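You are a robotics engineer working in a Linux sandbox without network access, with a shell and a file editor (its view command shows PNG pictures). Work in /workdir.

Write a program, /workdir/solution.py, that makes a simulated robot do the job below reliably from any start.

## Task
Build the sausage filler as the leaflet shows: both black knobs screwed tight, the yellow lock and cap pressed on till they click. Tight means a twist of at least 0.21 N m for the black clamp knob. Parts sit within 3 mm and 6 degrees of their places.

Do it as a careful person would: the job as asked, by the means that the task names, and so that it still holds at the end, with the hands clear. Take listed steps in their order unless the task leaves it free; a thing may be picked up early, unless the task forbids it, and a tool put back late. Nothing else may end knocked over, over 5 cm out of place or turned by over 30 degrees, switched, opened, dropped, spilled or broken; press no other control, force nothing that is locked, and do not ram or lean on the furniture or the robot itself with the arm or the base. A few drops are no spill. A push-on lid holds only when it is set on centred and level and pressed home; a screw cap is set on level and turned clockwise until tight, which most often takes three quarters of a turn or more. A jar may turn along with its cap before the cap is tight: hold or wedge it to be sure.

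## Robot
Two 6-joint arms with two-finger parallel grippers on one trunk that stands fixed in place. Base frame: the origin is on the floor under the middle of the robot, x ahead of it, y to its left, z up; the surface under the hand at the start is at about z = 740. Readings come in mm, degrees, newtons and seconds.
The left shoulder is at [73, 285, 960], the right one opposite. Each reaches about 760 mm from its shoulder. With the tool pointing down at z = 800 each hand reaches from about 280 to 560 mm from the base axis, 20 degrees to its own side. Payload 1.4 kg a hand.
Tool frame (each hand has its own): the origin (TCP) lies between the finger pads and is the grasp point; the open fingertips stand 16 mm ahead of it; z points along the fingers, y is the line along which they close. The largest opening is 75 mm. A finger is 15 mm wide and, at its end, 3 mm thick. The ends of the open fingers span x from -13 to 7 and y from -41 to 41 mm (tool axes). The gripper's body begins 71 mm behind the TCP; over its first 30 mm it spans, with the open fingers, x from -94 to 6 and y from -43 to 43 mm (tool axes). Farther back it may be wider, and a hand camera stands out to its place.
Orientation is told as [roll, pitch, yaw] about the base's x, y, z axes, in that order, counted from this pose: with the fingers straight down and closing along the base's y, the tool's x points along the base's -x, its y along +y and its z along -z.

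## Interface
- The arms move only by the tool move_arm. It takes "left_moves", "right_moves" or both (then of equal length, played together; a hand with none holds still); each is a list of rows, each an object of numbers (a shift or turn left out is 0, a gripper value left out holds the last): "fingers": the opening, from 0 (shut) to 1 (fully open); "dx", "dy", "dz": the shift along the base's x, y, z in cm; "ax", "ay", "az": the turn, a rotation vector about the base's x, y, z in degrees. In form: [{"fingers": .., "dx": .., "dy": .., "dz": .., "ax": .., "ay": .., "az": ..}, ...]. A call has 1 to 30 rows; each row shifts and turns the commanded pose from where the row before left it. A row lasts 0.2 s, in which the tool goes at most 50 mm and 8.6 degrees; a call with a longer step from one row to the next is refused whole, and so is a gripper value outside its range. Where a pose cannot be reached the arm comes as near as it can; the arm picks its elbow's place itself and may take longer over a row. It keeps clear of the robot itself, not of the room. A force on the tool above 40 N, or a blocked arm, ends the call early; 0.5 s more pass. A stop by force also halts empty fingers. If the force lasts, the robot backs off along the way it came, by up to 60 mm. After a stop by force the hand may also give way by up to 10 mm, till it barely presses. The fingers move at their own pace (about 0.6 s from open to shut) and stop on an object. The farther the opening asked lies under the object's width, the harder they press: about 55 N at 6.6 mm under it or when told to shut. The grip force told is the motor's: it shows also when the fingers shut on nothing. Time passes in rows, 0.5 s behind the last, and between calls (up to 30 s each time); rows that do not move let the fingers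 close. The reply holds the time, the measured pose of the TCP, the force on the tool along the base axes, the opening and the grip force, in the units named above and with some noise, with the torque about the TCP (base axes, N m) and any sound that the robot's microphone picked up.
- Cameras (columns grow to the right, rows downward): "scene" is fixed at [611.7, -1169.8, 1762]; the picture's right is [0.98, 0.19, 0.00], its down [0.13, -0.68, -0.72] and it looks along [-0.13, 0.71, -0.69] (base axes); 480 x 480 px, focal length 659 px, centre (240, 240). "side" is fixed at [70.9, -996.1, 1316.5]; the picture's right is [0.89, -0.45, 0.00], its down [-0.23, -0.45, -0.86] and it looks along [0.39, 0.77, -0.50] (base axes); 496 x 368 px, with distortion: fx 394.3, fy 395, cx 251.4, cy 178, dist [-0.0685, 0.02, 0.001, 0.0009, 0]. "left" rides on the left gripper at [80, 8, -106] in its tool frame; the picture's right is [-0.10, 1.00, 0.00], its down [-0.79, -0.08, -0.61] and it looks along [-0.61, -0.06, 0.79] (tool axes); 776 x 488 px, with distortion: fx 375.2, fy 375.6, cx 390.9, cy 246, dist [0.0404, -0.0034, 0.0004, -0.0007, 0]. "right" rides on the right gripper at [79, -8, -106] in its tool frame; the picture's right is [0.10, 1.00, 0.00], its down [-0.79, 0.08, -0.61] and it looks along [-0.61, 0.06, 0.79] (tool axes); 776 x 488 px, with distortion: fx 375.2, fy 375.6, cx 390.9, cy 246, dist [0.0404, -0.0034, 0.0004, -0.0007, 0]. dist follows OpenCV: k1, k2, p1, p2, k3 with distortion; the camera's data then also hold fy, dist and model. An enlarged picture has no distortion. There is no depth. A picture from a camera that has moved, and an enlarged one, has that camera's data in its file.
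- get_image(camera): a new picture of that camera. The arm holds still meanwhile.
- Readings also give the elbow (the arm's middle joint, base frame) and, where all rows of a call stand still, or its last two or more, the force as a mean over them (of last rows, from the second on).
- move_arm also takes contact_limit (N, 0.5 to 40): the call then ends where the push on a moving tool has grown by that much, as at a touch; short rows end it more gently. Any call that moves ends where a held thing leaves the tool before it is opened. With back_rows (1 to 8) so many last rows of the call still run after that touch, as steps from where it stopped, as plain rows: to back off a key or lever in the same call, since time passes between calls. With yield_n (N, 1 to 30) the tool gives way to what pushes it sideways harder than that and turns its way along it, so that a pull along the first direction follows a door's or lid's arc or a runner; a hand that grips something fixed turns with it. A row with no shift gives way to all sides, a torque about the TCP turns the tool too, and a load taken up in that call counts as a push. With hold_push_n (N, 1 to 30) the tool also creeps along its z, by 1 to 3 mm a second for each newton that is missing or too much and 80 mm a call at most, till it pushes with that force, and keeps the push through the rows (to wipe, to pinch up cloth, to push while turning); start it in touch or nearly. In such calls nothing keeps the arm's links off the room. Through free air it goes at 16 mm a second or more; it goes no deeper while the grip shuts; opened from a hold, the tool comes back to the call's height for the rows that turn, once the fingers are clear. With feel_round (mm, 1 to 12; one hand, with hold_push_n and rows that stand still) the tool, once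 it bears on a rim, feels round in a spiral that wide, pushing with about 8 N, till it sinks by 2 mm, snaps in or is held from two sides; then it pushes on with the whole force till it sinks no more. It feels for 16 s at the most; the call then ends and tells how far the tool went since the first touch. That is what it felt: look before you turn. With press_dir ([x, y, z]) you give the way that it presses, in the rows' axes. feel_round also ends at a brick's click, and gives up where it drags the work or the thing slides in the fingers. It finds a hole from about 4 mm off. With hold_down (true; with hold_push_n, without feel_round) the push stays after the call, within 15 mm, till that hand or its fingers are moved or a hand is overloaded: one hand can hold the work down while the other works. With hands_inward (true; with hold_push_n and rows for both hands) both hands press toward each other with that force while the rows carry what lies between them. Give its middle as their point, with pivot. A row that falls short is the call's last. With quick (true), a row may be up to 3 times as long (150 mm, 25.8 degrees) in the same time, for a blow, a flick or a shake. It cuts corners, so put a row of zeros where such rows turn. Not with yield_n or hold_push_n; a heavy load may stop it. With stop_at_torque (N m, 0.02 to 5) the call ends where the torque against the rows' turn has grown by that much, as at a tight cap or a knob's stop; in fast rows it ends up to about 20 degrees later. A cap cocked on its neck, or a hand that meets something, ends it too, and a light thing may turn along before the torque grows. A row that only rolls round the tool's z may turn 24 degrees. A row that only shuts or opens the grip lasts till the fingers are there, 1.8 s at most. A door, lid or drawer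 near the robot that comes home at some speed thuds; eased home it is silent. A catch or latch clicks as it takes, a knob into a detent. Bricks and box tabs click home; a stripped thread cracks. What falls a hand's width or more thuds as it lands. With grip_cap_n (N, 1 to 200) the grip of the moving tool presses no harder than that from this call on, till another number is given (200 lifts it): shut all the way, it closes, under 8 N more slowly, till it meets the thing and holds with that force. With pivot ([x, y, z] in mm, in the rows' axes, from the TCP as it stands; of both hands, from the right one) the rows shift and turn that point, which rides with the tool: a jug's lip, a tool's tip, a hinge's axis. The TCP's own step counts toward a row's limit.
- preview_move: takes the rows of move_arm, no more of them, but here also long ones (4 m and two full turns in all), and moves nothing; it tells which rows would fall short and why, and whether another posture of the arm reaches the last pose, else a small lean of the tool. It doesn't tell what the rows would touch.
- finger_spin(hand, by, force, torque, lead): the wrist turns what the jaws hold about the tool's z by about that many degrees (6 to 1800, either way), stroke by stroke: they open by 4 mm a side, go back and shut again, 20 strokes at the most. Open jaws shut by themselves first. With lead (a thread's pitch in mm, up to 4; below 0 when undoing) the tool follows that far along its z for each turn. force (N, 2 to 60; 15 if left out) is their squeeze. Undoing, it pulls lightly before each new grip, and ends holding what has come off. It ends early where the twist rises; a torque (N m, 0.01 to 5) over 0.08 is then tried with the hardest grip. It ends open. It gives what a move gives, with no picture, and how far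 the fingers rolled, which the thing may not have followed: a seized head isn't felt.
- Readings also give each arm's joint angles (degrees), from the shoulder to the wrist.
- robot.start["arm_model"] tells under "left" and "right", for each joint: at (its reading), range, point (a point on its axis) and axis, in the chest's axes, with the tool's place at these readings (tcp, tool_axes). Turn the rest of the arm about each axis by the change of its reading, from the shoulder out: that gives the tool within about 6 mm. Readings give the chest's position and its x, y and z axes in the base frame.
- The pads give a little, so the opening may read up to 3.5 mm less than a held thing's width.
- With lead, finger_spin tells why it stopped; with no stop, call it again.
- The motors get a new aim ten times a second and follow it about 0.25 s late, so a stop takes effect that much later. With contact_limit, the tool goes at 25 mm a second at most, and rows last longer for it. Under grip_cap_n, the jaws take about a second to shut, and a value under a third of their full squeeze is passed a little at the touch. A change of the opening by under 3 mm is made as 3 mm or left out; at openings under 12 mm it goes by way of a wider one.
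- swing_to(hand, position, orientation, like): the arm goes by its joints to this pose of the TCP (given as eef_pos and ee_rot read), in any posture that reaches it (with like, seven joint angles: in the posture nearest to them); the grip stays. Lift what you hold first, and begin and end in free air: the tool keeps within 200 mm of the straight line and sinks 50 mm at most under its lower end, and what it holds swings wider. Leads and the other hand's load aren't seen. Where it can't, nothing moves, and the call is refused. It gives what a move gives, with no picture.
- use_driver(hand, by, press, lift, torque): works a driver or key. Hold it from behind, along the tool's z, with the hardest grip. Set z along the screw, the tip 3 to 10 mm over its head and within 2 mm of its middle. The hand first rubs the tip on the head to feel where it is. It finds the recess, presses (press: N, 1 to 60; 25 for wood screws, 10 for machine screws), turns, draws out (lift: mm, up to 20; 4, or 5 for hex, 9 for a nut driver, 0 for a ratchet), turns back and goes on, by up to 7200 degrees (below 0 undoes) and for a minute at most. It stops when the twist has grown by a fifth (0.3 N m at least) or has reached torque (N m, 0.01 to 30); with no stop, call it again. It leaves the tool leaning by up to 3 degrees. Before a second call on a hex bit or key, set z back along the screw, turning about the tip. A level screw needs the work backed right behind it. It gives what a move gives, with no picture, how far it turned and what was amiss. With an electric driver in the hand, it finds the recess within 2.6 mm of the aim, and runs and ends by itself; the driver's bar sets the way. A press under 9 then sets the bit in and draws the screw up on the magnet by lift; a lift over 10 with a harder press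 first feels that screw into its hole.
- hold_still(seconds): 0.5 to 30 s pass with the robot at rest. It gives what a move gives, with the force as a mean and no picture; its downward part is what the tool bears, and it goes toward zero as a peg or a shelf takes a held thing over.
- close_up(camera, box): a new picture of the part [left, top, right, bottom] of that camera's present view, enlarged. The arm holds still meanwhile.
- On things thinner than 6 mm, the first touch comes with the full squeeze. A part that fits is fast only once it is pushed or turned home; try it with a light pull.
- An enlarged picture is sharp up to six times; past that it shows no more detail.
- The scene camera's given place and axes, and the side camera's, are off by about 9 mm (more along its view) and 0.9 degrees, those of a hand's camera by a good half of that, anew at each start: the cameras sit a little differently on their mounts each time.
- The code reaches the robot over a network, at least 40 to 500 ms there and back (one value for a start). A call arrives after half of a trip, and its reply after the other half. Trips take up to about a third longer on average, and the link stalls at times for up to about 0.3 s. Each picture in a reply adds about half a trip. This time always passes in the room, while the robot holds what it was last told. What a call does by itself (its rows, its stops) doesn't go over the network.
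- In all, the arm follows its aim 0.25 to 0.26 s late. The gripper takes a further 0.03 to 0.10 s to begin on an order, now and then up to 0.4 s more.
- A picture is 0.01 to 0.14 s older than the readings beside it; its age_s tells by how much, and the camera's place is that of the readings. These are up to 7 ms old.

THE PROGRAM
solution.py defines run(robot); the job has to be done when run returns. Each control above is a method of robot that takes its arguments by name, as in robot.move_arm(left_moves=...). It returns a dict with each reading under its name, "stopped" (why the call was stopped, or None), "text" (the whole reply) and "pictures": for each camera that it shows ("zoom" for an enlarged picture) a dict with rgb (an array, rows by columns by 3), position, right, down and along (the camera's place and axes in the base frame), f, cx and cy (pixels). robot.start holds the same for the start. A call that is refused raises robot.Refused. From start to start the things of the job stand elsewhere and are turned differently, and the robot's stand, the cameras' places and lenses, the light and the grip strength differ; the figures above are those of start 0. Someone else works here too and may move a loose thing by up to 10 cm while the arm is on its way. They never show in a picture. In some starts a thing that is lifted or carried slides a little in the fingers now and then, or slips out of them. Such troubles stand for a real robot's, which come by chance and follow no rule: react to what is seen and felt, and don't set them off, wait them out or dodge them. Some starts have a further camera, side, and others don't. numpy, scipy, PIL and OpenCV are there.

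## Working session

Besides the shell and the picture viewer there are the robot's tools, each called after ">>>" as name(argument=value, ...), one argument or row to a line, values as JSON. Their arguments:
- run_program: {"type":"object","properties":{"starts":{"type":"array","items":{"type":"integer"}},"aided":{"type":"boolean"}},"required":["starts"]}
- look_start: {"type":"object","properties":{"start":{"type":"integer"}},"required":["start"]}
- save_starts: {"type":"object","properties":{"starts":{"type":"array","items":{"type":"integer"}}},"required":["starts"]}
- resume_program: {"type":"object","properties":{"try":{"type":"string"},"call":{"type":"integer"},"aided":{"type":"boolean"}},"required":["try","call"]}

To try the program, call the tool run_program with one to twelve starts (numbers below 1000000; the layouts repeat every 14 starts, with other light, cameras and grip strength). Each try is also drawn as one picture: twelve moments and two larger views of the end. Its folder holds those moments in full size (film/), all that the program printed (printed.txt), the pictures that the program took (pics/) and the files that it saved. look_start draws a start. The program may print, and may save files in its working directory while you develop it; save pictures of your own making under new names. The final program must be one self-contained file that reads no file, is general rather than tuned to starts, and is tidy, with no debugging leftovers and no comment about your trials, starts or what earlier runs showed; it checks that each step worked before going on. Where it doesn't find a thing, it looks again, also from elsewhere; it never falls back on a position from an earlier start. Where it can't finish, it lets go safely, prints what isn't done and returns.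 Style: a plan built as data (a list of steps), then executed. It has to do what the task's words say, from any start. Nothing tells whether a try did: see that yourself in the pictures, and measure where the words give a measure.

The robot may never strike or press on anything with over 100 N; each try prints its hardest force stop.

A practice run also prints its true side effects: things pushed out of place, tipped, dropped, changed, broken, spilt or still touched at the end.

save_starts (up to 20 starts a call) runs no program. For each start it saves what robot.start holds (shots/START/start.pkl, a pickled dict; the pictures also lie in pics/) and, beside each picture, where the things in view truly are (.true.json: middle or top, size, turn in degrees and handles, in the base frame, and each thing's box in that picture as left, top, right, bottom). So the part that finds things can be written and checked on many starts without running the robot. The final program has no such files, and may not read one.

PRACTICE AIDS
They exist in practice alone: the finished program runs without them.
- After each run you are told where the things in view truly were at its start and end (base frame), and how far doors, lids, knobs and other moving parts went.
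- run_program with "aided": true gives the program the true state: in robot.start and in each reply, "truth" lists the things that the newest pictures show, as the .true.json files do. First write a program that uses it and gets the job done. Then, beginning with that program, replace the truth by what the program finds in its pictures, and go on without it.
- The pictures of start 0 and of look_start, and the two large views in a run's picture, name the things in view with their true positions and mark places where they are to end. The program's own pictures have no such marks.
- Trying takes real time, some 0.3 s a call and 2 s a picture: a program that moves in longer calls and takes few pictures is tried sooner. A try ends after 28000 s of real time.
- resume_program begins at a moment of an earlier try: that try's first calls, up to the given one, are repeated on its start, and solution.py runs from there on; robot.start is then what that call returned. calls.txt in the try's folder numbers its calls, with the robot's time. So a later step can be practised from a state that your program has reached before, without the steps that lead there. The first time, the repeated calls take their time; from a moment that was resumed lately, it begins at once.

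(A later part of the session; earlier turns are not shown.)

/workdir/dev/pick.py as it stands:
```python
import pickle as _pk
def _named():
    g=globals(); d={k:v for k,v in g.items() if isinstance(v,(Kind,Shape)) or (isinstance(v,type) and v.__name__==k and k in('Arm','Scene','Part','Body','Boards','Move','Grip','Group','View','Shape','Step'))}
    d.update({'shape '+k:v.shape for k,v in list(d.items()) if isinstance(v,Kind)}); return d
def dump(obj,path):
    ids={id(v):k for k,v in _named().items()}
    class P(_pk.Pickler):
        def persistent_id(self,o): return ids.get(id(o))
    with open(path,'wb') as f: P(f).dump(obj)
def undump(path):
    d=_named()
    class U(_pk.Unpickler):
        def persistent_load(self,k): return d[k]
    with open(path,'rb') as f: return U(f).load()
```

```bash
cd /workdir; cat src/k_scene.py src/j_survey.py
```

```text
# ---------------------------------------------------------------- what stands where

CELL, CORNER, CELLS = 4.0, np.array([100.0, -800.0]), (225, 400)
GROUND = np.dstack([*np.meshgrid(*(low + CELL * np.arange(n) for low, n in zip(CORNER, CELLS))),
                    np.full(CELLS[::-1], TABLE)])


def on_map(image, points):
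    cells = np.rint((np.asarray(points)[..., :2] - CORNER) / CELL).astype(int).clip(0, np.subtract(CELLS, 1))
    return image[cells[..., 1], cells[..., 0]]


def morph(mask, operation, size):
    disc = cv2.getStructuringElement(cv2.MORPH_ELLIPSE, (size, size))
    return cv2.morphologyEx(mask.astype(np.uint8), operation, disc) > 0


def floor_maps(shots):
    """For each cell of the table: how far the pictures agree that it is bare, and that it bears wood."""
    bare, wood, seen = np.zeros((3, *CELLS[::-1]))
    for shot in shots:
        view = view_of(shot)
        edges = cv2.morphologyEx(cv2.GaussianBlur(view.tone[..., 1], (0, 0), 1), cv2.MORPH_GRADIENT, np.ones((3, 3)))
        plain = morph(hue_mask(view, "grey") & (edges < 0.065), cv2.MORPH_OPEN, 7)
        weight = (view.project(GROUND)[1] > 50) * (300 / np.linalg.norm(GROUND - view.eye, axis=2)) ** 3
        for total, mask, level in ((bare, plain, 0), (wood, hue_mask(view, "wood"), 7), (seen, view.clear, 0)):
            total += weight * from_above(view, mask.astype(np.float32), TABLE + level, CORNER, CELLS, CELL)
    return bare / (seen + 1e-3), wood / (seen + 1e-3)


def table_top(bare):
    """The cells of the table: the hull of the largest bare patch."""
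    patches = cv2.findContours(morph(bare > 0.6, cv2.MORPH_OPEN, 7).astype(np.uint8), cv2.RETR_EXTERNAL,
                               cv2.CHAIN_APPROX_SIMPLE)[0]
    hull = cv2.convexHull(max(patches, key=cv2.contourArea))
    return cv2.fillConvexPoly(np.zeros(bare.shape, np.uint8), hull, 1) > 0


def find_leaflet(bare):
    """The leaflet: a straight foot with bare table before it and print behind it."""
    dark, reach, best = (1 - bare).astype(np.float32), 64, (-1, None)
    offsets = np.dstack(np.meshgrid(*[CELL * np.arange(-reach, reach + 1)] * 2))
    for yaw in range(-70, 71, 2):
        depth, along = np.moveaxis(offsets @ turn("z", yaw)[:2, :2], 2, 0)
        strips = [((depth > low) & (depth < high) & (np.abs(along) < 210)).astype(np.float32)
                  for low, high in ((-24, -10), (-4, 4), (10, 110))]
        before, foot, behind = (cv2.filter2D(dark, -1, strip / strip.sum()) for strip in strips)
        score = (foot - before) * np.minimum(np.minimum(behind, 0.9 - behind), 0.3)
        row, column = np.unravel_index(score.argmax(), score.shape)
        if score[row, column] > best[0]:
            best = (score[row, column], shift(*GROUND[row, column]) @ turn("z", yaw))
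    return Body(LEAFLET, best[1])


class Part(Body):
    """A part of the filler. Once built in, it has a place on the base and a seat, where it was seen to sit."""

    def __init__(self, kind, at):
        super().__init__(kind.shape, at)
        self.kind, self.stance, self.place, self.seat = kind, at, None, None

    def lay(self, at):
        """Puts the part there and turns it that way, but as high and as upright as its stance has it."""
        spin = (at @ inverse(self.stance))[:2, :2]
        self.at = turn("z", bearing((spin[0, 0] + spin[1, 1], spin[1, 0] - spin[0, 1]))) @ self.stance
        self.at[:2, 3] = at[:2, 3]


def judge(view, mask, kind, at, others, play=5.0):
    """Fits a lying part to a view. Gives the edges' support, the share of the part in view, and the pose."""
    body = Body(kind.shape, at, (play, play, 0.7, 1, 1, 6))
    skin = carry(at, kind.shape.skin[:150])
    share = view.sees(skin, others).mean()
    if share < 0.4:
        return 0.0, 0.0, at
    support = fit([view], [body], others, (play, 2.5, 1.2))[0][0]
    skin = carry(body.at @ inverse(at), skin)
    pixels = view.project(skin[view.sees(skin, (body, *others))])[0].astype(int)
    hue = mask[pixels[:, 1], pixels[:, 0]].mean() if len(pixels) else 0.0
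    return support * min(hue / 0.55, 1), share, body.at


def spot_parts(view, mask, kind, stances, spot, reach, others, least=0.2):
    """The poses round a spot at which one view may show such a part, with their support."""
    found, tried = [], []
    step = float(np.clip(kind.shape.reach / 12, 1.5, 3))
    for score, at in scan(view, kind.shape, mask.astype(np.uint8), stances, spot, reach, step)[:40]:
        if len(tried) < 3 and score > least and all(norm(between(at, old) * (1, 1, 1, .3, .3, .3)) > 12 for old in tried):
            tried.append(at)
            least = max(least, 0.7 * score)
            support, _, at = judge(view, mask, kind, at, others)
            found.append((support, at))
    return [item for item in found if item[0] > 0.45]


def lying(kind, level):
    return shift(z=TABLE + level) @ kind.yaws @ kind.lying


def find_parts(shots, stances, marks, others, depth):
    """Looks for the kinds of parts, in their stances, in the best few pictures of each marked patch of the table.

    Gives parts, each with how well all pictures bear it out.
    """
    spots, counts = np.unique(np.round(GROUND[marks][:, :2] / 100) * 100, axis=0, return_counts=True)
    spots, sights, guesses = spots[counts > 5], [], []
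    if not len(spots) or not stances:
        return []
    corners = np.array([around((*spot, TABLE + 20), np.array([50, 50, 20])) for spot in spots])
    for shot in shots:
        view = view_of(shot)
        seen = view.sees(corners.reshape(-1, 3), others).reshape(len(spots), -1).mean(1)
        sights.append(np.sqrt(seen) / np.linalg.norm(corners.mean(1) - view.eye, axis=1))
    for shot, sight in zip(shots, sights):
        view = view_of(shot)
        masks = {hue: hue_mask(view, hue) for hue in {kind.hue for kind in stances}}
        for spot, kind in itertools.product(spots[sight > np.sort(sights, 0)[-depth - 1]], stances):
            found = spot_parts(view, masks[kind.hue], kind, stances[kind], spot, 58, others)
            guesses += [(support, Part(kind, at)) for support, at in found]
    kept = []
    for _, part in sorted(guesses, key=lambda guess: -guess[0]):
        if all(old.kind is not part.kind or norm(old.middle - part.middle) > 6 for old in kept):
            kept.append(part)
    return sorted(zip(merits(shots, kept, others, 0.0), kept), key=lambda item: -item[0])


def merits(shots, parts, others, trust):
    """How well the pictures bear each part out; one that they hardly show gets the trust."""
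    sums = np.tile((0.1 * trust, 0.1), (len(parts), 1))
    for view in map(view_of, shots if parts else ()):
        masks = {hue: hue_mask(view, hue) for hue in {part.kind.hue for part in parts}}
        for total, part in zip(sums, parts):
            support, share, _ = judge(view, masks[part.kind.hue], part.kind, part.at, [b for b in others if b is not part])
            total += share * (300 / norm(part.middle - view.eye)) ** 2 * np.array([support, 1])
    return sums[:, 0] / sums[:, 1]


def footprint(body, margin):
    """The cells of the table that lie under a body or near it."""
    cells = np.rint((body.skin[:, :2] - CORNER) / CELL).astype(np.int32)
    mask = cv2.fillConvexPoly(np.zeros(CELLS[::-1], np.uint8), cv2.convexHull(cells), 1)
    return morph(mask, cv2.MORPH_DILATE, 2 * int(margin / CELL) + 1)


def distance_map(free):
    return cv2.distanceTransform(free.astype(np.uint8), cv2.DIST_L2, 5) * CELL - CELL / 2


class Boards:
    """The low wooden rests, as far as the floor map shows them."""

    def __init__(self, wood):
        self.away = distance_map(~wood)

    def gaps(self, points):
        return np.maximum(on_map(self.away, points), points[:, 2] - TABLE - 15)


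class Scene:
    """Where things stand, as last seen."""

    def __init__(self, base):
        self.base, self.parts = Body(BASE, base), []
        self.leaflet = self.wood = self.boards = self.room = self.planned = None
        self.rests = {}

    @property
    def built(self):
        return [part for part in self.parts if part.seat is not None]

    @property
    def loose(self):
        return [part for part in self.parts if part.seat is None]

    def lying(self, kind):
        return [part for part in self.loose if part.kind is kind]

    def part_on(self, seat):
        return min(self.built, key=lambda part: norm((part.place - seat)[:3, 3]))

    def move_base(self, at):
        self.base.at = at
        for part in self.built:
            part.at = at @ part.seat

    def work(self, *without):
        """The base and what is built on it, as one body that stands level."""
        whole = Group([Body(BASE, np.eye(4)), *(Body(part.shape, part.seat) for part in self.built if part not in without)])
        return Body(whole, shift(*self.base.at[:3, 3]) @ turn("z", bearing(self.base.at[:, 0])), (3, 3, 3, 0.25, 0.25, 0.7))

    def bodies(self, *without):
        return [body for body in (self.base, self.leaflet, *self.rests.values(), *self.parts) if body not in without]

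    def obstacles(self, *without):
        return [body for body in (self.boards, *self.bodies()) if body not in without]

    @property
    def site(self):
        """The base's pose for the work on it."""
        return self.base.at if self.planned is None else self.planned

    def bench(self):
        """The cells of the table that the work on the base needs."""
        return footprint(Body(BASE, self.site), 40) | footprint(Body(NOZZLE.shape, self.site @ NOZZLE_SEAT), 40)

    def lacks(self, kind):
        return kind.count - sum(part.kind is kind for part in self.parts)

    def take_in(self, shots):
        """Finds the loose parts anew in pictures of the whole table and, the first time, what else stands on it."""
        bare, wood = floor_maps(shots)
        top, first = table_top(bare), self.leaflet is None
        self.leaflet = self.leaflet or find_leaflet(bare)
        self.parts = self.built + list(itertools.compress(self.loose, merits(shots, self.loose, self.bodies(), 1.0) > 0.5))
        reach = np.minimum(*(np.linalg.norm(GROUND[..., :2] - SHOULDER[:2] * (1, side), axis=2) for side in (1, -1)))
        marks = (bare < 0.72) & (reach < 770) & (GROUND[..., 0] > 180) & morph(top, cv2.MORPH_ERODE, 5)
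        known = [footprint(body, 8 if body is self.leaflet else 12) for body in (self.leaflet, self.base, *self.loose)]
        marks = morph(marks & ~np.any(known, 0), cv2.MORPH_OPEN, 3)
        for kinds, depth in ((KINDS[:-2], 2), (KINDS[-2:], 2), (KINDS, 8)):
            stances = {kind: lying(kind, kind.perch * (first or depth == 2)) for kind in kinds if self.lacks(kind)}
            for merit, part in find_parts(shots, stances, marks, self.bodies(), depth):
                apart = all(min(old.distance(part.skin).min(), part.distance(old.skin).min()) > -3 for old in self.parts)
                apart &= all(norm(old.middle - part.middle) > 18 for old in self.parts)
                if merit > 0.5 and apart and self.lacks(part.kind):
                    part.stance = stances[part.kind][0]
                    part.lay(part.at)
                    self.parts.append(part)
                    marks &= ~footprint(part, 14)
            marks &= ~morph(wood > 0.3, cv2.MORPH_DILATE, 3)
        if first:
            self.map_out(shots, top, wood > 0.3)
        perched = [footprint(part, 26) for part in self.loose if on_map(self.wood, part.skin).mean() > 0.15]
        self.boards = Boards(self.wood & ~np.any(perched, 0))

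    def map_out(self, shots, top, wood):
        """Notes the rests, and how far each cell of the table is from them, the leaflet and the table's edge."""
        for part in self.parts:
            level = levelled(part.at)
            if part.kind is BRIDGE:
                self.rests[BRIDGE] = Body(BRIDGE_REST, level)
            if part.kind is RING:
                self.rests[RING] = find_seal_board(shots, level, self.bodies())
            if part.kind.hue == "yellow":
                wood &= ~footprint(part, 12)
        fixed = np.any([footprint(body, 0) for body in (self.leaflet, *self.rests.values())], 0)
        wood = morph(morph(wood & ~morph(fixed, cv2.MORPH_DILATE, 9), cv2.MORPH_CLOSE, 5), cv2.MORPH_OPEN, 5)
        self.wood = wood
        self.room = distance_map(top & ~wood & ~fixed & (GROUND[..., 0] > 175))


def find_seal_board(shots, guess, others):
    """The square board under the ring."""
    tries = [Body(SEAL_BOARD, guess @ turn("z", yaw)) for yaw in range(0, 90, 10)]
    merits = np.zeros(len(tries))
    for view in map(view_of, shots):
        if view.sees(tries[0].skin[:100], others).mean() > 0.5 and norm(guess[:3, 3] - view.eye) < 550:
            for k, board in enumerate(tries):
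                support, count = fit([view], [Body(SEAL_BOARD, board.at, (3, 3, 1, 1, 1, 4))], others, (5, 2.5, 1.2))[0]
                merits[k] += support * count
    return tries[int((2 * merits + np.roll(merits, 1) + np.roll(merits, -1)).argmax())]


# ---------------------------------------------------------------- the first look round

SURVEY = ((35, 220, 0, -45), (35, 400, 7, 45), (10, 440, 12, 45), (0, 330, 4, 0), (-10, 440, 12, -45),
          (-35, 400, 7, -45), (-35, 220, 0, 45))
CLEAR_HEIGHT = 972.0


def around(point, size):
    return np.asarray(point) + size * np.array(list(itertools.product((-1, 1), repeat=3)))


def vantages(arm, point, distances, tilts, count=2500, aims=((0, -0.3), (0, -0.3))):
    """Postures from which the hand's camera has the point in view, somewhere between two aims in its picture."""
    turned = (turns(2, CHANCE.uniform(-110, 110, count)) @ turns(1, -CHANCE.uniform(*tilts, count))
              @ FINGERS_DOWN[:3, :3] @ turns(0, CHANCE.uniform(-25, 25, count)))
    rays = np.c_[CHANCE.uniform(*aims, (count, 2)), np.ones(count)]
    rays *= CHANCE.uniform(*distances, (count, 1)) / np.linalg.norm(rays, axis=1, keepdims=True)
    tools = np.tile(np.eye(4), (count, 1, 1))
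    tools[:, :3, :3] = turned
    tools[:, :3, 3] = point - (turned @ carry(arm.mount, rays)[..., None])[..., 0]
    joints = arm.solve(tools)
    return joints[(headroom(joints) > 10) & (tools[:, 0, 3] > 240) & (tools[:, 1, 3] * arm.side > -150)]


def stays_high(arm, goal):
    tools = arm.tools(np.linspace(arm.joints, goal, 9))
    lowest = (tools[:, 2:3, :3] @ hand_skin(arm.opening)[::5].T + tools[:, 2:3, 3:]).min((1, 2))
    return lowest[-1] > CLEAR_HEIGHT and lowest.min() > min(CLEAR_HEIGHT - 15, lowest[0] - 1)


def rest_posture(arm):
    return arm.posture(45 * arm.side, 230, 6, -30 * arm.side, 1030)


def measure_cameras(rig):
    """Finds where each camera sits on its hand, and shuts the fingers out of its way."""
    pictures = {arm: [] for arm in rig.arms}
    for posture in ((0, 230, -3, 0), (10, 300, 2, 0), SURVEY[0]):
        rig.swing({arm: arm.posture(*posture) for arm in rig.arms})
        for arm in rig.arms:
            pictures[arm].append(rig.picture(arm))
    for arm in rig.arms:
        fit_mount(arm, pictures[arm])
        rig.fingers(arm, 0)


def sweep(rig, offset=0.0, height=990.0):
    """Pictures of the whole table, each with its arm and that arm's readings."""
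    shots = []
    for swing, radius, tilt, twist in SURVEY:
        rig.swing({arm: arm.posture(swing + offset, radius, tilt + (height - 990) / 4.5, twist, height) for arm in rig.arms})
        pictures = [rig.picture(arm) for arm in rig.arms]
        shots += [(arm, arm.sensed, picture) for arm, picture in zip(rig.arms, pictures)]
    rig.swing({arm: rest_posture(arm) for arm in rig.arms})
    return shots


def view_of(shot):
    arm, sensed, picture = shot
    then = copy.copy(arm)
    then.sensed, then.opening = sensed, 0.0
    return then.view(picture)


def levelled(at):
    return shift(*at[:2, 3], TABLE) @ turn("z", bearing(at[:, 0]))


def spot_base(shots, work=None):
    """The base's pose: that of the large red patch that has its shape most plainly."""
    patches = []
    for k, shot in enumerate(shots):
        view = view_of(shot)
        _, _, stats, middles = cv2.connectedComponentsWithStats(hue_mask(view, "red").astype(np.uint8))
        for area, ray in zip(stats[1:, cv2.CC_STAT_AREA], view.rays(middles[1:])):
            depth = (TABLE + 35 - view.eye[2]) / min(ray[2], -1e-6)
            if depth < 700 and area * (depth / view.focal[0]) ** 2 > 5000:
                patches.append((area * depth, k, (view.eye + depth * ray)[:2]))
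    best = (0.6, None)
    for _, k, spot in sorted(patches, key=lambda patch: -patch[0])[:8]:
        if best[0] < 0.8:
            view = view_of(shots[k])
            support, camera = sight_base(view, spot, work)
            if support > best[0]:
                best = (support, levelled(view.camera.at @ inverse(camera)))
    if best[1] is None:
        raise Setback("the base is not to be seen")
    return best[1]


def calibrate_on_base(rig, spot):
    """Looks at the base from many postures to learn the arms' errors. Gives the base's pose."""
    middle, sightings = np.r_[spot, TABLE + 50], []
    for arm in rig.arms:
        choices, used, good = vantages(arm, middle, (280, 600), (-45, 25)), [arm.joints], 0
        for _ in range(8):
            novelty = np.min([np.linalg.norm((choices - q) * (1, 1, 0.5, 1, 1.5, 0.7), axis=1) for q in used], 0)
            goal = next((choices[k] for k in np.argsort(-novelty) if stays_high(arm, choices[k])), None)
            if goal is None or good == 4:
                break
            used.append(goal)
            rig.swing({arm: goal})
            support, camera = sight_base(rig.look(arm, around(middle, 85)), spot)
            if support > 0.74:
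                sightings.append((arm, arm.sensed, camera))
                good += 1
        if good < 2:
            raise Setback(f"the {arm.name} hand's camera cannot make out the base")
        rig.swing({arm: arm.posture(0, 280, 8, 0, 1020)})
        rig.swing({arm: rest_posture(arm)})
    return calibrate(rig.arms, sightings)
```

```bash
cd /workdir; cat dev/harness.py | head -150; cat dev/lg.sh; tail -60 runs/046_start43/log.txt | cut -c1-200
```

```text
# ================================================================ dev harness
import os, pickle, time, sys, traceback
exec(open('/workdir/dev/pick.py').read())
np.set_printoptions(precision=1, suppress=True, linewidth=200)
LOG = open('log.txt', 'w'); DEPTH = [0]; SPY = [None]
NAMES = {'nozzle': 'filling nozzle', 'yellow lock': 'yellow nozzle lock', 'blue ring': 'blue sealing ring', 'barrel': 'filler barrel',
         'piston': 'piston', 'red bridge': 'red bridge', 'washer': 'nylon washer', 'black knob': 'black clamp knob',
         'hand wheel': 'hand wheel', 'yellow cap': 'yellow spindle cap'}


def log(*a):
    s = SPY[0]
    print('%4d %6.1f %s%s' % (s.n, s.clock, ' ' * DEPTH[0], ' '.join('%.2f' % x if isinstance(x, float) else str(x) for x in a)), file=LOG, flush=True)


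class Spy:
    def __init__(self, robot, n):
        self.Refused = robot.Refused
        self._r, self.start, self.n, self.clock, self.truth, self.replies = robot, robot.start, n, robot.start.get('clock', 0.0), None, open('replies.txt', 'w')

    def watch(self):
        seen = vars(self).setdefault('seen', {})
        for t in self.truth or []:
            old = seen.get(t['name'])
            if old is not None and norm(np.subtract(old, t['centre'])[:2]) > 15 and t['name'] not in ('nylon washer', 'black clamp knob') and max(old[2], t['centre'][2]) - min(old[2], t['centre'][2]) < 3 and abs(old[2] - seen.get('z' + t['name'])) < 3:
                log('MOVED', t['name'], old, t['centre'])
            seen[t['name']] = t['centre']; seen.setdefault('z' + t['name'], t['centre'][2])

    def __getattr__(self, name):
        f = getattr(self._r, name)

        def g(**kw):
            r = f(**kw); self.n += 1; self.clock = r.get('clock', self.clock); self.truth = r.get('truth', self.truth); self.watch()
            if 'left_force' in r:
                opts = {k: v for k, v in kw.items() if 'moves' not in k}
                print(self.n, name, opts, r['text'].split('truth')[0][:1500], file=self.replies, flush=True)
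                extra = [l for l in r['text'].split('\n') if l and not l.startswith(('left_', 'right_', 'clock', 'chest', 'truth')) and 'joints allow' not in l and not l.startswith('stops so far')]
                if r['stopped'] or name != 'move_arm' or set(opts) or extra:
                    log('!', name, opts, ' / '.join(extra)[:400])
            return r
        return g


def true_of(name, near=None):
    c = [t for t in (SPY[0].truth or []) if t['name'] == name]
    return c and min(c, key=lambda t: 0 if near is None else norm(np.array(t['centre']) - near))


def true_base():
    t = true_of('sausage filler base')
    return t and shift(*t['centre'][:2], TABLE) @ turn('z', t['yaw']) @ shift(0, 5)


def tell(self, part):
    """estimate against truth, absolute and relative to the base"""
    t, b = true_of(NAMES[part.kind.name], part.middle), true_base()
    if not t: return 'no truth'
    s = 'err %s' % (part.middle - t['centre'])
    if b is not None and len(b):
        s += ' on base est %s true %s' % (carry(inverse(self.scene.base.at), part.middle), carry(inverse(b), t['centre']))
    return s + ' tilt %.1f/%s yaw %.1f/%.1f' % (lean(part.at), t.get('tilt'), bearing(part.at[:, 0]), t['yaw'])


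def rel(self, part):
    t, b = true_of(NAMES[part.kind.name], part.middle), true_base()
    if not t or not len(b): return 'no truth'
    e = carry(inverse(self.scene.base.at), part.middle); u = carry(inverse(b), t['centre'])
    return 'true %s relerr %s base %s tilt %.1f/%s yaw %.1f/%.0f' % (u, e - u, between(b, self.scene.base.at)[[0, 1, 2, 5]], lean(part.at), t.get('tilt'), bearing((inverse(self.scene.base.at) @ part.at)[:, 0]), wrap(t['yaw'] - bearing(b[:, 0])))


def snap(tag, view, bodies, others=()):
    cv2.imwrite('ov/%04d_%s.jpg' % (SPY[0].n, tag), drawn_on(view, bodies, others))


def drawn_on(view, bodies, others):
    im = np.clip((np.exp(view.tone) - 25) * 1.2, 0, 255).astype(np.uint8)
    for b in bodies:
        t = Trace(view, b, (*bodies, *others))
        for u, v in t.project()[1] if len(t.contours) else ():
            cv2.circle(im, (int(u * 16), int(v * 16)), 16, (0, 255, 0), -1, cv2.LINE_AA, 4)
    os.makedirs('ov', exist_ok=True)
    return im[::-1, ::-1, ::-1]


def brief(x):
    if isinstance(x, Arm): return x.name
    if isinstance(x, Part): return x.kind.name
    if isinstance(x, Step): return '%s %s' % (x.action, x.kind and x.kind.name)
    if isinstance(x, Move): return 'Move(%s tilt %.0f->%.0f cost %.1f%s)' % (x.arm.name, 180 - lean(x.source @ x.grip.tool), 180 - lean(x.goal @ x.grip.tool), x.cost, ' rough' * x.grip.rough)
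    if isinstance(x, np.ndarray): return str(x[:3, 3]) if x.shape == (4, 4) else str(x) if x.size < 8 else '.'
    if isinstance(x, (list, dict, Grip)): return '.'
    return '%.2f' % x if isinstance(x, float) else str(x)[:60]


def trace(name, after=None, quiet=False):
    if not hasattr(Builder, name): return
    f = getattr(Builder, name)

    def g(self, *a, **k):
        head = ' '.join([name, *map(brief, a), *('%s=%s' % (n, brief(v)) for n, v in k.items())])
        if not quiet: log(head)
        DEPTH[0] += 1
        try: r = f(self, *a, **k)
        finally: DEPTH[0] -= 1
        try: more = after(self, *a) if after else ''
        except Exception as e: more = 'TRACE ' + repr(e)
        if quiet or after: log(head if quiet else '=' + name, '->', brief(r), more)
        return r
    setattr(Builder, name, g)


_fit = fit
LAST = {}


def fit(views, bodies, others=(), reaches=(3, 1.5, 0.7)):
    r = _fit(views, bodies, others, reaches); LAST['fit'] = (views, bodies, others, r); return r


_refit = refit


def refit(views, body, others, *a, **k):
    r = _refit(views, body, others, *a, **k); LAST['fit'] = (views, [body], others, [r]); return r


def shown(tag):
    views, bodies, others, r = LAST['fit']; snap(tag, views[-1], bodies, others); return 'sup %.2f/%d' % r[0]


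def state(arm): return 'q %s F %s' % (arm.joints.round(), arm.force.round())
def moved(self, arm, tool, *_): return 'miss %s F %s' % (between(arm.tool, tool), arm.force.round())


def base_err(self):
    b = true_base()
    return 'base err %s' % between(b, self.scene.base.at) if b is not None and len(b) else ''


_learn = Arm.learn
LAG = open('lag.txt', 'w')


def learn(self):
    print(SPY[0].n, self.side, 0 if self.held is None else self.held.kind.weight, *np.r_[self.reading, self.aim - self.reading, self.push, self.driven, (self.lag_terms(self.joints, self.driven) * self.lag).sum(-1), self.moved].round(3), file=LAG, flush=True)
    _learn(self)


#!/bin/bash
# lg.sh run from to [width]
awk -v a=$2 -v b=$3 '$1>=a && $1<=b' /workdir/runs/$1/log.txt | grep -vE '^ *[0-9]+ +[0-9.]+ +(line_up|engage|lower|insert|fetch|fit_part) ' | sed -E 's/ -> None//; s/ +/ /g; s/\[ /[/g; s/ \]/]/g; s/ on base//; s/ free=False//; s/\.0?([] ])/\1/g' | cut -c1-${4:-200}
1156 2405.9     take yellow cap Move(right tilt 34->34 cost 2.8)
1159 2414.7       ! swing_to {'hand': 'left', 'position': [213.9710772830974, 455.92081053134035, 1031.9018757051454], 'orientation': [1.1465938447385198, -2.652692625255865, 14.950794207170444], 'lik
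1159 2414.7      drive left [-40.   -5.1  97.4  81.7  90.5 -25. ] -> True q [-40.  -5.  97.  82.  90. -25.] F [-2. -3. -4.]
1161 2420.8       ! swing_to {'hand': 'right', 'position': [512.3104664067804, -226.79813480796105, 788.2415690429364], 'orientation': [3.8692248292386826, -34.27889972714359, 10.490450923459628], 'li
1161 2420.8      drive right [  7.8  33.9 108.9   3.6  85.8  -5.8] -> True q [  8.  34. 110.   3.  86.  -6.] F [1. 1. 3.]
1162 2420.8      sight right yellow cap 16 -> True sup 0.92/66 err [ 2.6 -0.6 -0.7] on base est [-311.2 -108.4   10.3] true [-307.  -106.6    8. ] tilt 0.0/0 yaw 15.1/-111.0
1163 2423.5      glide right [ 520.6 -226.2  774.1] -> True miss [ 3.   0.4  2.2  0.2 -0.3  0.1] F [0. 1. 4.]
1164 2423.5      sight right yellow cap 5 -> True sup 0.94/66 err [ 2.4 -0.5 -0.2] on base est [-311.1 -108.2   10.8] true [-307.  -106.6    8. ] tilt 0.0/0 yaw 15.1/-111.0
1164 2423.5      grasp right yellow cap . 40.00
1166 2426.8       settle right [ 520.5 -226.1  774.6] [0. 0. 0.] 2.00 2 -> None miss [-0.5 -0.6 -0.5 -0.2  0.5 -0.1] F [ 6.  1. -4.]
1167 2429.0       glide right [ 520.5 -226.1  758.6] 6 -> True miss [-0.2  0.7 -0.3  0.1  0.3  0.1] F [1. 0. 3.]
1167 2429.0       settle right [ 520.5 -226.1  758.6] [0. 0. 0.] 2.20 3 -> None miss [-0.2  0.7 -0.3  0.1  0.3  0.1] F [1. 0. 3.]
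1170 2432.7       sight_held right 6 -> True sup 0.97/35 open 16.8 err [ 3.   0.1 -1.3] tilt 1.7
1170 2432.7     =take -> True opening 16.8
1172 2440.7     ! swing_to {'hand': 'right', 'position': [378.5880659451126, 69.77133572735332, 998.3571401377532], 'orientation': [4.61783508585054, -34.56078776385931, 43.9413184443729], 'like': [48
1172 2440.7    drive right [47.7 25.3 71.2 47.5 88.3 -0.8] -> True q [48. 26. 72. 48. 88. -1.] F [-0. -0.  2.]
1173 2440.7    sight_held right 8 -> True sup 0.94/35 open 16.8 err [ 3.4  3.3 -0.2] tilt 1.5
1175 2448.0      ! swing_to {'hand': 'left', 'position': [418.8745499918203, 317.21221442096135, 1068.3164027002667], 'orientation': [19.829437970919145, -27.91150786244493, -63.8165690515404], 'like'
1175 2448.0     drive left [ -5.   -1.6  90.3  60.2  75.3 -58.6] -> True q [ -5.  -2.  91.  60.  75. -59.] F [-5.  0. -3.]
1175 2448.0    watch right [  0.   0. 238.] 26 -> None left
1175 2448.0   insert right fit_part yellow cap [  0.   0. 226.]
1177 2448.0     sight_held right 4 <<run_path>.View object at 0x7f4ac51418d0> -> True sup 0.94/32 open 16.8 err [ 3.1  3.4 -0.3] tilt 1.9
1179 2448.0    compare right yellow cap [  0.   0. 238.] -> True sup 0.56/2144 0.81/127 true [ -1.3   3.1 253. ] relerr [-0.1  0.9 -0.6] base [ 2.7  3.1  1.6 -0.3] tilt 0.8/1 yaw -45.0/-171
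1180 2452.3    glide right [ 391.4   71.3 1002. ] 4 -> True miss [ 1.3  0.8  2.4  0.4 -0.2  0.2] F [-6. -6. -2.]
1180 2452.3    engage right [  0.   0. 226.] 12 6 piston True
1180 2452.3     settle right [ 391.2   71.1 1001.5] [ 7.6  0.1 17.2] 2.00 5 True -> None miss [ 1.1  0.6  1.9  0.7 -0.6  0.2] F [-6. -6. -2.]
1182 2452.3      sight_held right 4 <<run_path>.View object at 0x7f4aaceae650> -> True sup 0.96/33 open 16.8 err [1.1 1.8 1.3] tilt 0.7
1184 2452.3     compare right yellow cap [  0.   0. 238.] piston -> True sup 0.70/1961 0.92/120 0.73/143 true [ -1.6  -0.8 248. ] relerr [ 0.3  1.4 -0. ] base [ 2.1  2.6  1.6 -0.3] tilt 0.9/0 yaw -45.
1189 2462.2     settle right [ 391.1   71.1 1001.3] [ 7.8  0.1 16.7] 0.60 5 True -> None miss [ 0.1  0.   0.7 -0.4  0.2  0.1] F [-4. -4. -2.]
1190 2464.8     dip miss [-0.   0.3 -0.5  0.2  0.1 -0.1] dq [0.04, 1.08, -0.17, 0.2, 0.15, -0.12] F [-5. -4. -3.]
1190 2464.8    =engage -> [ -0.3   0.2 226. ] offset [-0.5  0.1  6.5  0.1  0.2 -0. ]
1190 2464.8    lower right [ -0.3   0.2 226. ] 3.00
1191 2466.4     glide right [391.4  71.2 988.8] 5 free=False force=[0. 0. 0.] -> True miss [-0.   0.3  0.2  0.2 -0.2  0.1] F [7. 7. 2.]
1191 2466.4    =lower -> True offset [-0.5  0.   2.7  0.2  0.1 -0.1]
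1192 2467.9    glide right [391.4  70.9 988.6] free=False -> True miss [ 0.1 -0.  -0.   0.   0.  -0. ] F [7. 6. 2.]
1194 2471.5   let_go right . 30 -> None 
1198 2471.5    compare right yellow cap [  0.    0.  242.8] -> True sup 0.71/1917 0.90/266 true [  0.3  -1.  236. ] relerr [-0.2  0.9 -0.1] base [ 2.5  2.3  1.8 -0.2] tilt 0.9/0 yaw -45.1/-169
1198 2471.5   inspect right yellow cap . -> True hue 0.79/47 0.81/47 0.83/48 0.85/48
1198 2471.5 #### checkpoint before step 18 cpu 324
1198 2471.5 do press yellow cap
1198 2471.5  press press yellow cap
1200 2480.3    ! swing_to {'hand': 'right', 'position': [221.66094998364684, -459.18496568993555, 1030.6831688149687], 'orientation': [-2.7217248378530936, -6.6024754787065945, -18.458245827803925], '
1200 2480.3   drive right [-40.   -5.1  97.4  81.7  90.5 -25. ] -> True q [-40.  -5.  98.  82.  91. -25.] F [ 4. -1.  4.]
1202 2484.8    ! swing_to {'hand': 'left', 'position': [394.43026334627837, 74.55098559039325, 1012.6082970753465], 'orientation': [-0.4838445903764314, -10.799716885719022, -29.6290670341851], 'like'
1202 2484.8   drive left [33.2 31.4 55.7 78.9 90.7  3.1] -> True q [33. 31. 57. 78. 91.  3.] F [-7.  6. -5.]
1203 2484.8   sight_work left -> True sup 0.66/630 base err [ 2.1  2.2  0.5 -0.1 -0.1 -0.2]
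1204 2487.9   settle left [ 394.2   74.4 1006.6] [ 0.  0. 16.] 1.00 -> None miss [ 0.5  0.6  1.7 -0.3  0.2 -0. ] F [ 9. -5.  4.]
1205 2490.4    dip miss [ 0.1 -0.9 -1.3 -0.   0.1 -0.1] dq [-0.32, -0.35, 1.23, -0.9, -0.35, -0.13] F [ 7. -5.  5.]
1205 2490.4   glide left [ 394.2   74.4 1000.6] 2 free=False -> True miss [ 0.1 -0.9 -1.3 -0.   0.1 -0.1] F [ 7. -5.  5.]
1206 2492.3    ! move_arm {} heard: snap
1206 2492.3    dip miss [ 0.2 -0.6  0.2 -0.2 -0.1  0.1] dq [0.07, 0.22, 0.13, -0.09, 0.03, -0.22] F [-4.  2. 15.]
1206 2492.3   glide left [ 394.2   74.4 1000.1] 2 rest=4 free=False force=[-0. -0. -8.] -> True miss [ 0.2 -0.6  0.2 -0.2 -0.1  0.1] F [-4.  2. 15.]
1207 2494.1   glide left [394.   75.  999.8] rest=5 free=False -> True miss [-0.1  0.1 -1.5  0.3  0.2  0.3] F [-1. -1.  5.]
1208 2496.8 #### checkpoint before step 19 cpu 325
1208 2496.8 do rest None
1210 2502.1   ! swing_to {'hand': 'left', 'position': [207.40489954160103, 451.1541761072005, 1032.6517533630954], 'orientation': [1.457974818655396, -2.506151965133205, 15.113925635631446], 'like': [
1210 2502.1  drive left [-40.   -5.1  97.4  81.7  90.5 -25. ] -> True q [-40.  -5.  97.  82.  91. -25.] F [3. 2. 3.]
1212 2504.3   ! swing_to {'hand': 'right', 'position': [228.79111473534172, -461.9481959792676, 1030.9417723324987], 'orientation': [-1.7962959686636584, -6.9135985963838165, -18.420534530920072], 'li
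1212 2504.3  drive right [-40.   -5.1  97.4  81.7  90.5 -25. ] -> True q [-40.  -5.  98.  82.  91. -25.] F [-3.  4. -4.]
1212 2504.3 #### checkpoint before step 20 cpu 325
```

```bash
cd /workdir; grep -n "checkpoint\|!!!!" runs/046_start43/log.txt | cut -c1-160; dev/lg.sh 046_start43 940 1156 220 | grep -v "swing_to\|drive\|settle\|sight_held" | tail -90
```

```text
3:  56  106.8 #### checkpoint before step 1 cpu 34
102: 147  349.6 #### checkpoint before step 2 cpu 59
105: 147  349.6 #### checkpoint before step 3 cpu 59
176: 206  466.1 #### checkpoint before step 4 cpu 69
223: 245  548.6 #### checkpoint before step 5 cpu 84
242: 263  595.9 #### checkpoint before step 6 cpu 86
292: 315  677.0 #### checkpoint before step 7 cpu 102
377: 419  877.0 #### checkpoint before step 8 cpu 135
451: 484  993.1 #### checkpoint before step 9 cpu 154
521: 551 1108.8 #### checkpoint before step 10 cpu 175
577: 611 1220.2 #### checkpoint before step 11 cpu 190
623: 652 1288.3 #### checkpoint before step 12 cpu 198
668: 695 1364.1 #### checkpoint before step 13 cpu 209
717: 789 1631.5 #### checkpoint before step 14 cpu 211
762: 826 1685.5 #### checkpoint before step 15 cpu 220
826: 947 1983.4 #### checkpoint before step 16 cpu 223
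840: 953 1995.8  !!!! Setback: the hand wheel is not where it was. take < fetch < bring < fit_part < do
1014:1156 2405.9 #### checkpoint before step 17 cpu 315
1059:1198 2471.5 #### checkpoint before step 18 cpu 324
1074:1208 2496.8 #### checkpoint before step 19 cpu 325
1080:1212 2504.3 #### checkpoint before step 20 cpu 325
1022 2136.2 dip miss [1.2 -0.1 -3.8 -0.4 0.1 -0.1] dq [0.04, 0.94, 0.05, 0.1, -0.19, 0.05] F [-1 -2 2]
1023 2142.7 stir right [-0.1 1 212] offset [-0.4 -0.3 11.6 0.4 0 0] F [-8 -6 0]
1023 2142.7 =engage -> [-0.1 1 212] offset [-0.5 0.7 11.6 0.4 0.1 -8.7]
1024 2145.1 glide right [415.6 40.4 971.6] 5 force=[0 0 0] -> True miss [-0.4 -0.4 -12.4 -1.1 0.8 -0] F [5 5 5]
1025 2147.3 glide right [415.8 40.9 971.6] 5 force=[-0 -0 -3] -> True miss [-0.1 -0.3 -10.3 -1.1 0.8 -0.1] F [-0 -2 13]
1026 2149.6 glide right [415.8 41.1 971.6] 5 force=[-0 -0 -6] -> True miss [0.5 0 -8.6 -0.8 0.7 -0.2] F [-2 -4 14]
1027 2151.2 glide right [415.4 41 971.6] 5 force=[-0 -0 -9] -> True miss [0.3 -0 -6.6 -0.7 0.4 -0.1] F [-3 -5 20]
1027 2151.2 =lower -> False offset [0.7 0.2 6.8 -0.5 -0.6 0.1]
1032 2154.4 compare right hand wheel [0 0 238] -> True sup 0.71/2533 0.64/849 true [1.3 -2.1 262] relerr [-0.1 1.1 -0.4] base [3.4 3.9 0.8 -0.3] tilt 2.3/2 yaw -99.7/170
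1033 2163.8 glide right [421.8 44.5 1001.9] 4 -> True miss [-0.8 -0.3 -2.4 -0.5 0.2 0.2] F [-7 -6 -5]
1038 2165.2 compare right hand wheel [0 0 238] piston -> True sup 0.73/2204 0.77/851 0.66/82 true [0.2 -3 250] relerr [0.2 1.2 0.6] base [2.7 4.9 0.4 -0.3] tilt 0.7/0 yaw -90.1/-180
1044 2182 dip miss [0.7 0.1 1.2 0.1 -0.2 -0] dq [0.02, 1.39, 0.17, 0.0, -0.07, 0.02] F [-1 -2 -1]
1044 2182 =engage -> [-0.1 1 212] offset [-0.1 2.1 18.8 0.9 0.4 -6.1]
1044 2182 =lower -> True offset [-0 1.1 18.8 0.9 0.4 -0.1]
1050 2186.9 compare right hand wheel [0 0 228] piston -> True sup 0.76/2113 0.74/861 0.65/64 true [-0.8 -2.9 236] relerr [0.7 1.9 0.5] base [2.8 4.8 0.9 -0.3] tilt 0.6/0 yaw -89.8/-180
1053 2198.9 dip miss [-0.7 -1.5 -2.9 -0.5 0.6 0] dq [0.1, 0.87, 0.09, -0.49, 0.1, 0.1] F [-3 -2 2]
1054 2205.4 stir right [0 1 212] offset [0.2 -0 11.6 0.2 0.1 0.3] F [-7 -5 1]
1054 2205.4 =engage -> [0 1 212] offset [0.2 0.9 11.6 0.2 0.1 -5.9]
1055 2207.8 glide right [417.3 41.9 972.1] 5 force=[0 0 0] -> True miss [-0.9 0.4 -12.1 -1 0.7 -0] F [5 6 4]
1056 2210 glide right [417.8 41.8 972.1] 5 force=[-0 -0 -3] -> True miss [0.8 -0.8 -10.2 -1 0.6 0] F [-1 -4 10]
1057 2212.3 glide right [417.2 42.4 972.1] 5 force=[-0 -0 -6] -> True miss [0.5 0.4 -8 -0.8 0.5 0.1] F [-5 -6 14]
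1058 2213.9 glide right [417.1 42.1 972.1] 5 force=[-0 -0 -9] -> True miss [0.3 0.1 -4.8 -0.6 0.4 0] F [-3 -3 20]
1058 2213.9 =lower -> True offset [0.5 0.3 5 -0.4 -0.6 -0]
1058 2213.9 square_up right [0 0 212] piston
1059 2217.5 glide right [424.8 47.6 973.1] 8 -> True miss [1 -0.2 -10.3 -0.9 0.2 -0] F [-7 -6 -0]
1060 2221.1 glide right [418.4 41.9 973.1] 8 -> True miss [0.9 -0.6 -10.8 -1.2 0.8 -0.2] F [2 1 1]
1061 2223.7 glide right [421.7 44.6 973.1] 8 -> True miss [0.9 0.1 -10.8 -0.9 0.3 -0.1] F [-6 -5 -1]
1062 2225.2 glide right [420.9 44.5 983.9] -> True miss [-0.3 0.2 -0.2 -0.1 -0.1 -0.1] F [-2 -2 3]
1064 2228.8 let_go right  30 
1068 2228.8 compare right hand wheel [0 0 225.9] -> True sup 0.71/2150 0.72/1006 true [-0.6 -0.9 232] relerr [0 1.3 0.3] base [3.1 3.6 0.7 -0.3] tilt 5.9/5 yaw -89.2/-180
1068 2228.8 inspect right hand wheel  -> True hue 0.90/146 0.88/146 0.81/151 0.81/151
1069 2240.4 glide right [420.7 39.8 1011.8] 6 -> True miss [0.8 0.3 1.9 0.2 -0.1 0.2] F [6 6 3]
1069 2240.4 grasp right hand wheel  6
1072 2246.2 glide right [421.2 42.6 981.9] 6 -> True miss [0.6 0.5 3 -0 -0.2 -0] F [1 -0 3]
1080 2250.2 compare right hand wheel [0 0 238] -> True sup 0.72/2243 0.66/840 true [-0.6 0.1 244] relerr [0.1 0.5 -0.9] base [2.4 4.1 1.7 -0.2] tilt 6.8/6 yaw -88.3/-178
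1081 2260.2 glide right [420.8 45.3 1001.2] 4 -> True miss [-0.2 -1.1 -2 -0.1 0.2 0.1] F [-6 -7 -4]
1085 2260.2 compare right hand wheel [0 0 238] piston -> True sup 0.71/2208 0.77/833 0.69/86 true [1.3 -1.1 252] relerr [0.2 0.9 -0.3] base [3.1 4.4 0.9 -0.3] tilt 0.6/0 yaw -89.7/-180
1089 2273.1 dip miss [-0.4 -0.2 1.2 0.1 0.2 0] dq [0.07, 0.96, 0.38, -0.46, 0.24, -0.02] F [-3 -2 0]
1089 2273.1 =engage -> [0.3 0.9 212] offset [0.4 -0.2 18.6 0.9 0.1 -3.1]
1089 2273.1 =lower -> True offset [0.1 -1.2 18.6 0.9 0.1 -0.1]
1095 2277.2 compare right hand wheel [0 0 228] piston -> True sup 0.76/2115 0.75/850 0.70/66 true [0.3 -1 237] relerr [-0.1 1.3 0.1] base [3.6 4.6 0.9 -0.3] tilt 0.2/1 yaw -90.1/-180
1098 2288.8 dip miss [0.6 -0.4 -3.4 -0.3 0.3 0.1] dq [0.09, 0.48, 0.0, 0.01, 0.07, 0.16] F [-0 -2 3]
1099 2295.2 stir right [0.4 1.1 212] offset [0.1 0.5 11.4 0.1 -0.1 0.4] F [-7 -5 -2]
1099 2295.2 =engage -> [0.4 1.1 212] offset [0.5 1.6 11.4 0.1 -0.1 -2.8]
1100 2297.5 glide right [419 43.3 970.7] 5 force=[0 0 0] -> True miss [0.1 -0.6 -12.2 -1 0.8 0] F [6 3 5]
1101 2299.7 glide right [419.2 43.8 970.7] 5 force=[-0 -0 -3] -> True miss [0.6 0.2 -10 -0.7 0.8 -0.1] F [-2 -4 10]
1102 2301.9 glide right [419 43.5 970.7] 5 force=[-0 -0 -6] -> True miss [0.5 0.1 -8.3 -0.5 0.7 -0.3] F [-6 -8 12]
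1103 2303.6 glide right [418.9 43.4 970.7] 5 force=[-0 -0 -9] -> True miss [0.7 0.6 -5.5 -0.3 0.5 -0.1] F [-5 -6 19]
1103 2303.6 =lower -> True offset [-0.2 1 5.4 -0.5 -0.2 0.1]
1103 2303.6 square_up right [0 0 212] piston
1104 2306.8 glide right [425.2 47.4 971.7] 8 -> True miss [1.5 -0.7 -10.8 -0.9 0.3 -0.3] F [-5 -3 0]
1105 2310.6 glide right [418.8 41.7 971.6] 8 -> True miss [0.3 -1 -10.7 -1.2 0.5 -0.5] F [6 4 3]
1106 2313.2 glide right [422.2 44.4 971.7] 8 -> True miss [-0.3 -1.3 -11.2 -1.3 0.6 -0.3] F [-8 -7 -1]
1107 2314.7 glide right [422.4 45.7 982.9] -> True miss [-0 -0 -0.2 -0 0 -0] F [-4 -3 0]
1109 2318.1 let_go right  30 
1113 2318.1 compare right hand wheel [-0 -0 225.9] -> True sup 0.71/2067 0.77/939 true [1.3 -2.1 232] relerr [0.4 0.9 0.1] base [3 3.1 0.7 -0.3] tilt 7.5/8 yaw -89.3/-179
1113 2318.1 inspect right hand wheel  -> True hue 0.96/129 0.93/129 0.80/148 0.81/148
1114 2332 glide right [425.9 50.2 1015.5] 6 -> True miss [-0.5 0.8 -0.1 0.4 -0 -0.3] F [-9 -9 -6]
1114 2332 grasp right hand wheel  6
1116 2338.7 glide right [423.7 46.8 985.7] 6 -> True miss [0.1 1.1 -0.7 -0 -0.3 -0.2] F [8 8 3]
1123 2341.4 compare right hand wheel [0 0 238] -> True sup 0.73/2207 0.76/870 true [1.2 -3.1 241] relerr [0.4 2.2 0.4] base [3.1 4.7 -0 -0.5] tilt 3.6/4 yaw -88.9/-179
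1124 2350.6 glide right [421.8 43.1 1002.8] 4 -> True miss [-1.4 1.1 -2.5 -0.2 0.1 0.1] F [8 6 4]
1130 2353.4 compare right hand wheel [0 0 238] piston -> True sup 0.72/2083 0.76/871 0.68/67 true [-1.6 -0.8 246] relerr [0.6 1.5 0.1] base [3.7 4.3 0.1 -0.6] tilt 0.2/1 yaw -89.8/-180
1134 2365.8 dip miss [1.1 0.6 5.2 0.6 -0.5 0.1] dq [0.06, 1.58, 0.38, 0.03, 0.1, 0.12] F [-4 -5 -1]
1134 2365.8 =engage -> [0.5 1.3 212] offset [-0.4 2.2 14.7 1.7 1 -0.9]
1134 2365.8 =lower -> True offset [-0.9 0.9 14.7 1.7 1 -0.4]
1139 2368.2 compare right hand wheel [0 0 228] piston -> True sup 0.74/2123 0.75/889 0.67/70 true [-0.7 -1.9 237] relerr [0 1.6 0.4] base [3.9 4 0.5 -0.6] tilt 0.8/0 yaw -90.0/179
1140 2375.8 dip miss [0.8 -0.8 -3.2 -0.5 0.5 -0.1] dq [0.11, 0.29, 0.65, -0.63, -0.06, 0] F [-3 -4 2]
1141 2382.3 stir right [-0.5 -0.6 212] offset [1.4 2.6 11.8 0.7 -0.3 0.4] F [-7 -5 1]
1141 2382.3 =engage -> [-0.5 -0.6 212] offset [0.9 2 11.8 0.7 -0.3 0.4]
1142 2384.7 glide right [421.5 43.2 973.3] 5 force=[0 0 0] -> True miss [1.2 -1 -12.5 -1.4 0.6 -0.2] F [7 5 5]
1143 2386.9 glide right [421.6 43.7 973.3] 5 force=[-0 -0 -3] -> True miss [1.4 -0.5 -10.2 -1.3 0.6 -0.2] F [-5 -6 9]
1144 2389.2 glide right [421.5 43.7 973.3] 5 force=[-0 -0 -6] -> True miss [1.5 -0.4 -9.2 -0.9 0.3 -0.4] F [-5 -6 12]
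1145 2390.8 glide right [421.4 43.5 973.3] 5 force=[-0 -0 -9] -> True miss [0.5 -0.3 -3 -0.5 0.2 -0.1] F [-4 -5 18]
1146 2392.2 glide right [421.8 43.3 973.3] 5 force=[-0 -0 -9] -> True miss [0.9 -0.5 -3.1 -0.2 -0.1 -0.1] F [-6 -6 15]
1146 2392.2 =lower -> True offset [1.3 1.9 3.3 0.1 -0.2 0.1]
1146 2392.2 square_up right [0 0 212] piston
1147 2394.8 glide right [425.3 46 974.3] 8 -> True miss [1.7 -0.5 -9.5 -1.2 0.2 0] F [-9 -6 -1]
1148 2398.4 glide right [418.8 40.5 974.3] 8 -> True miss [1.4 -1 -8.1 -0.9 0.4 -0.1] F [4 3 2]
1149 2401.1 glide right [422.2 43.1 974.3] 8 -> True miss [2.2 -0.3 -7.3 -0.7 0.1 0.7] F [-9 -7 -2]
1150 2402.5 glide right [419.9 43.4 981.7] -> True miss [0 -0 -0 -0 -0.1 -0.1] F [-8 -5 -0]
1152 2405.9 let_go right  30 
1156 2405.9 compare right hand wheel [0 -0 225.9] -> True sup 0.72/2156 0.69/1007 true [0.3 -1 219] relerr [-0.6 1.3 -0] base [2.9 4.6 0.5 -0.5] tilt 0.9/0 yaw -94.3/175
1156 2405.9 inspect right hand wheel  -> True hue 0.90/146 0.89/147 0.80/153 0.78/153
1156 2405.9 #### checkpoint before step 17 cpu 315
1156 2405.9 do fit_part yellow cap
1156 2405.9 left_at_work fit_part yellow cap
1156 2405.9 bring fit_part yellow cap
1156 2405.9 uncover Kind(name='yellow cap', shape=<<run_path>.Shape object at 0x
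1156 2405.9 take yellow cap Move(right tilt 34->34 cost 2.8)
```

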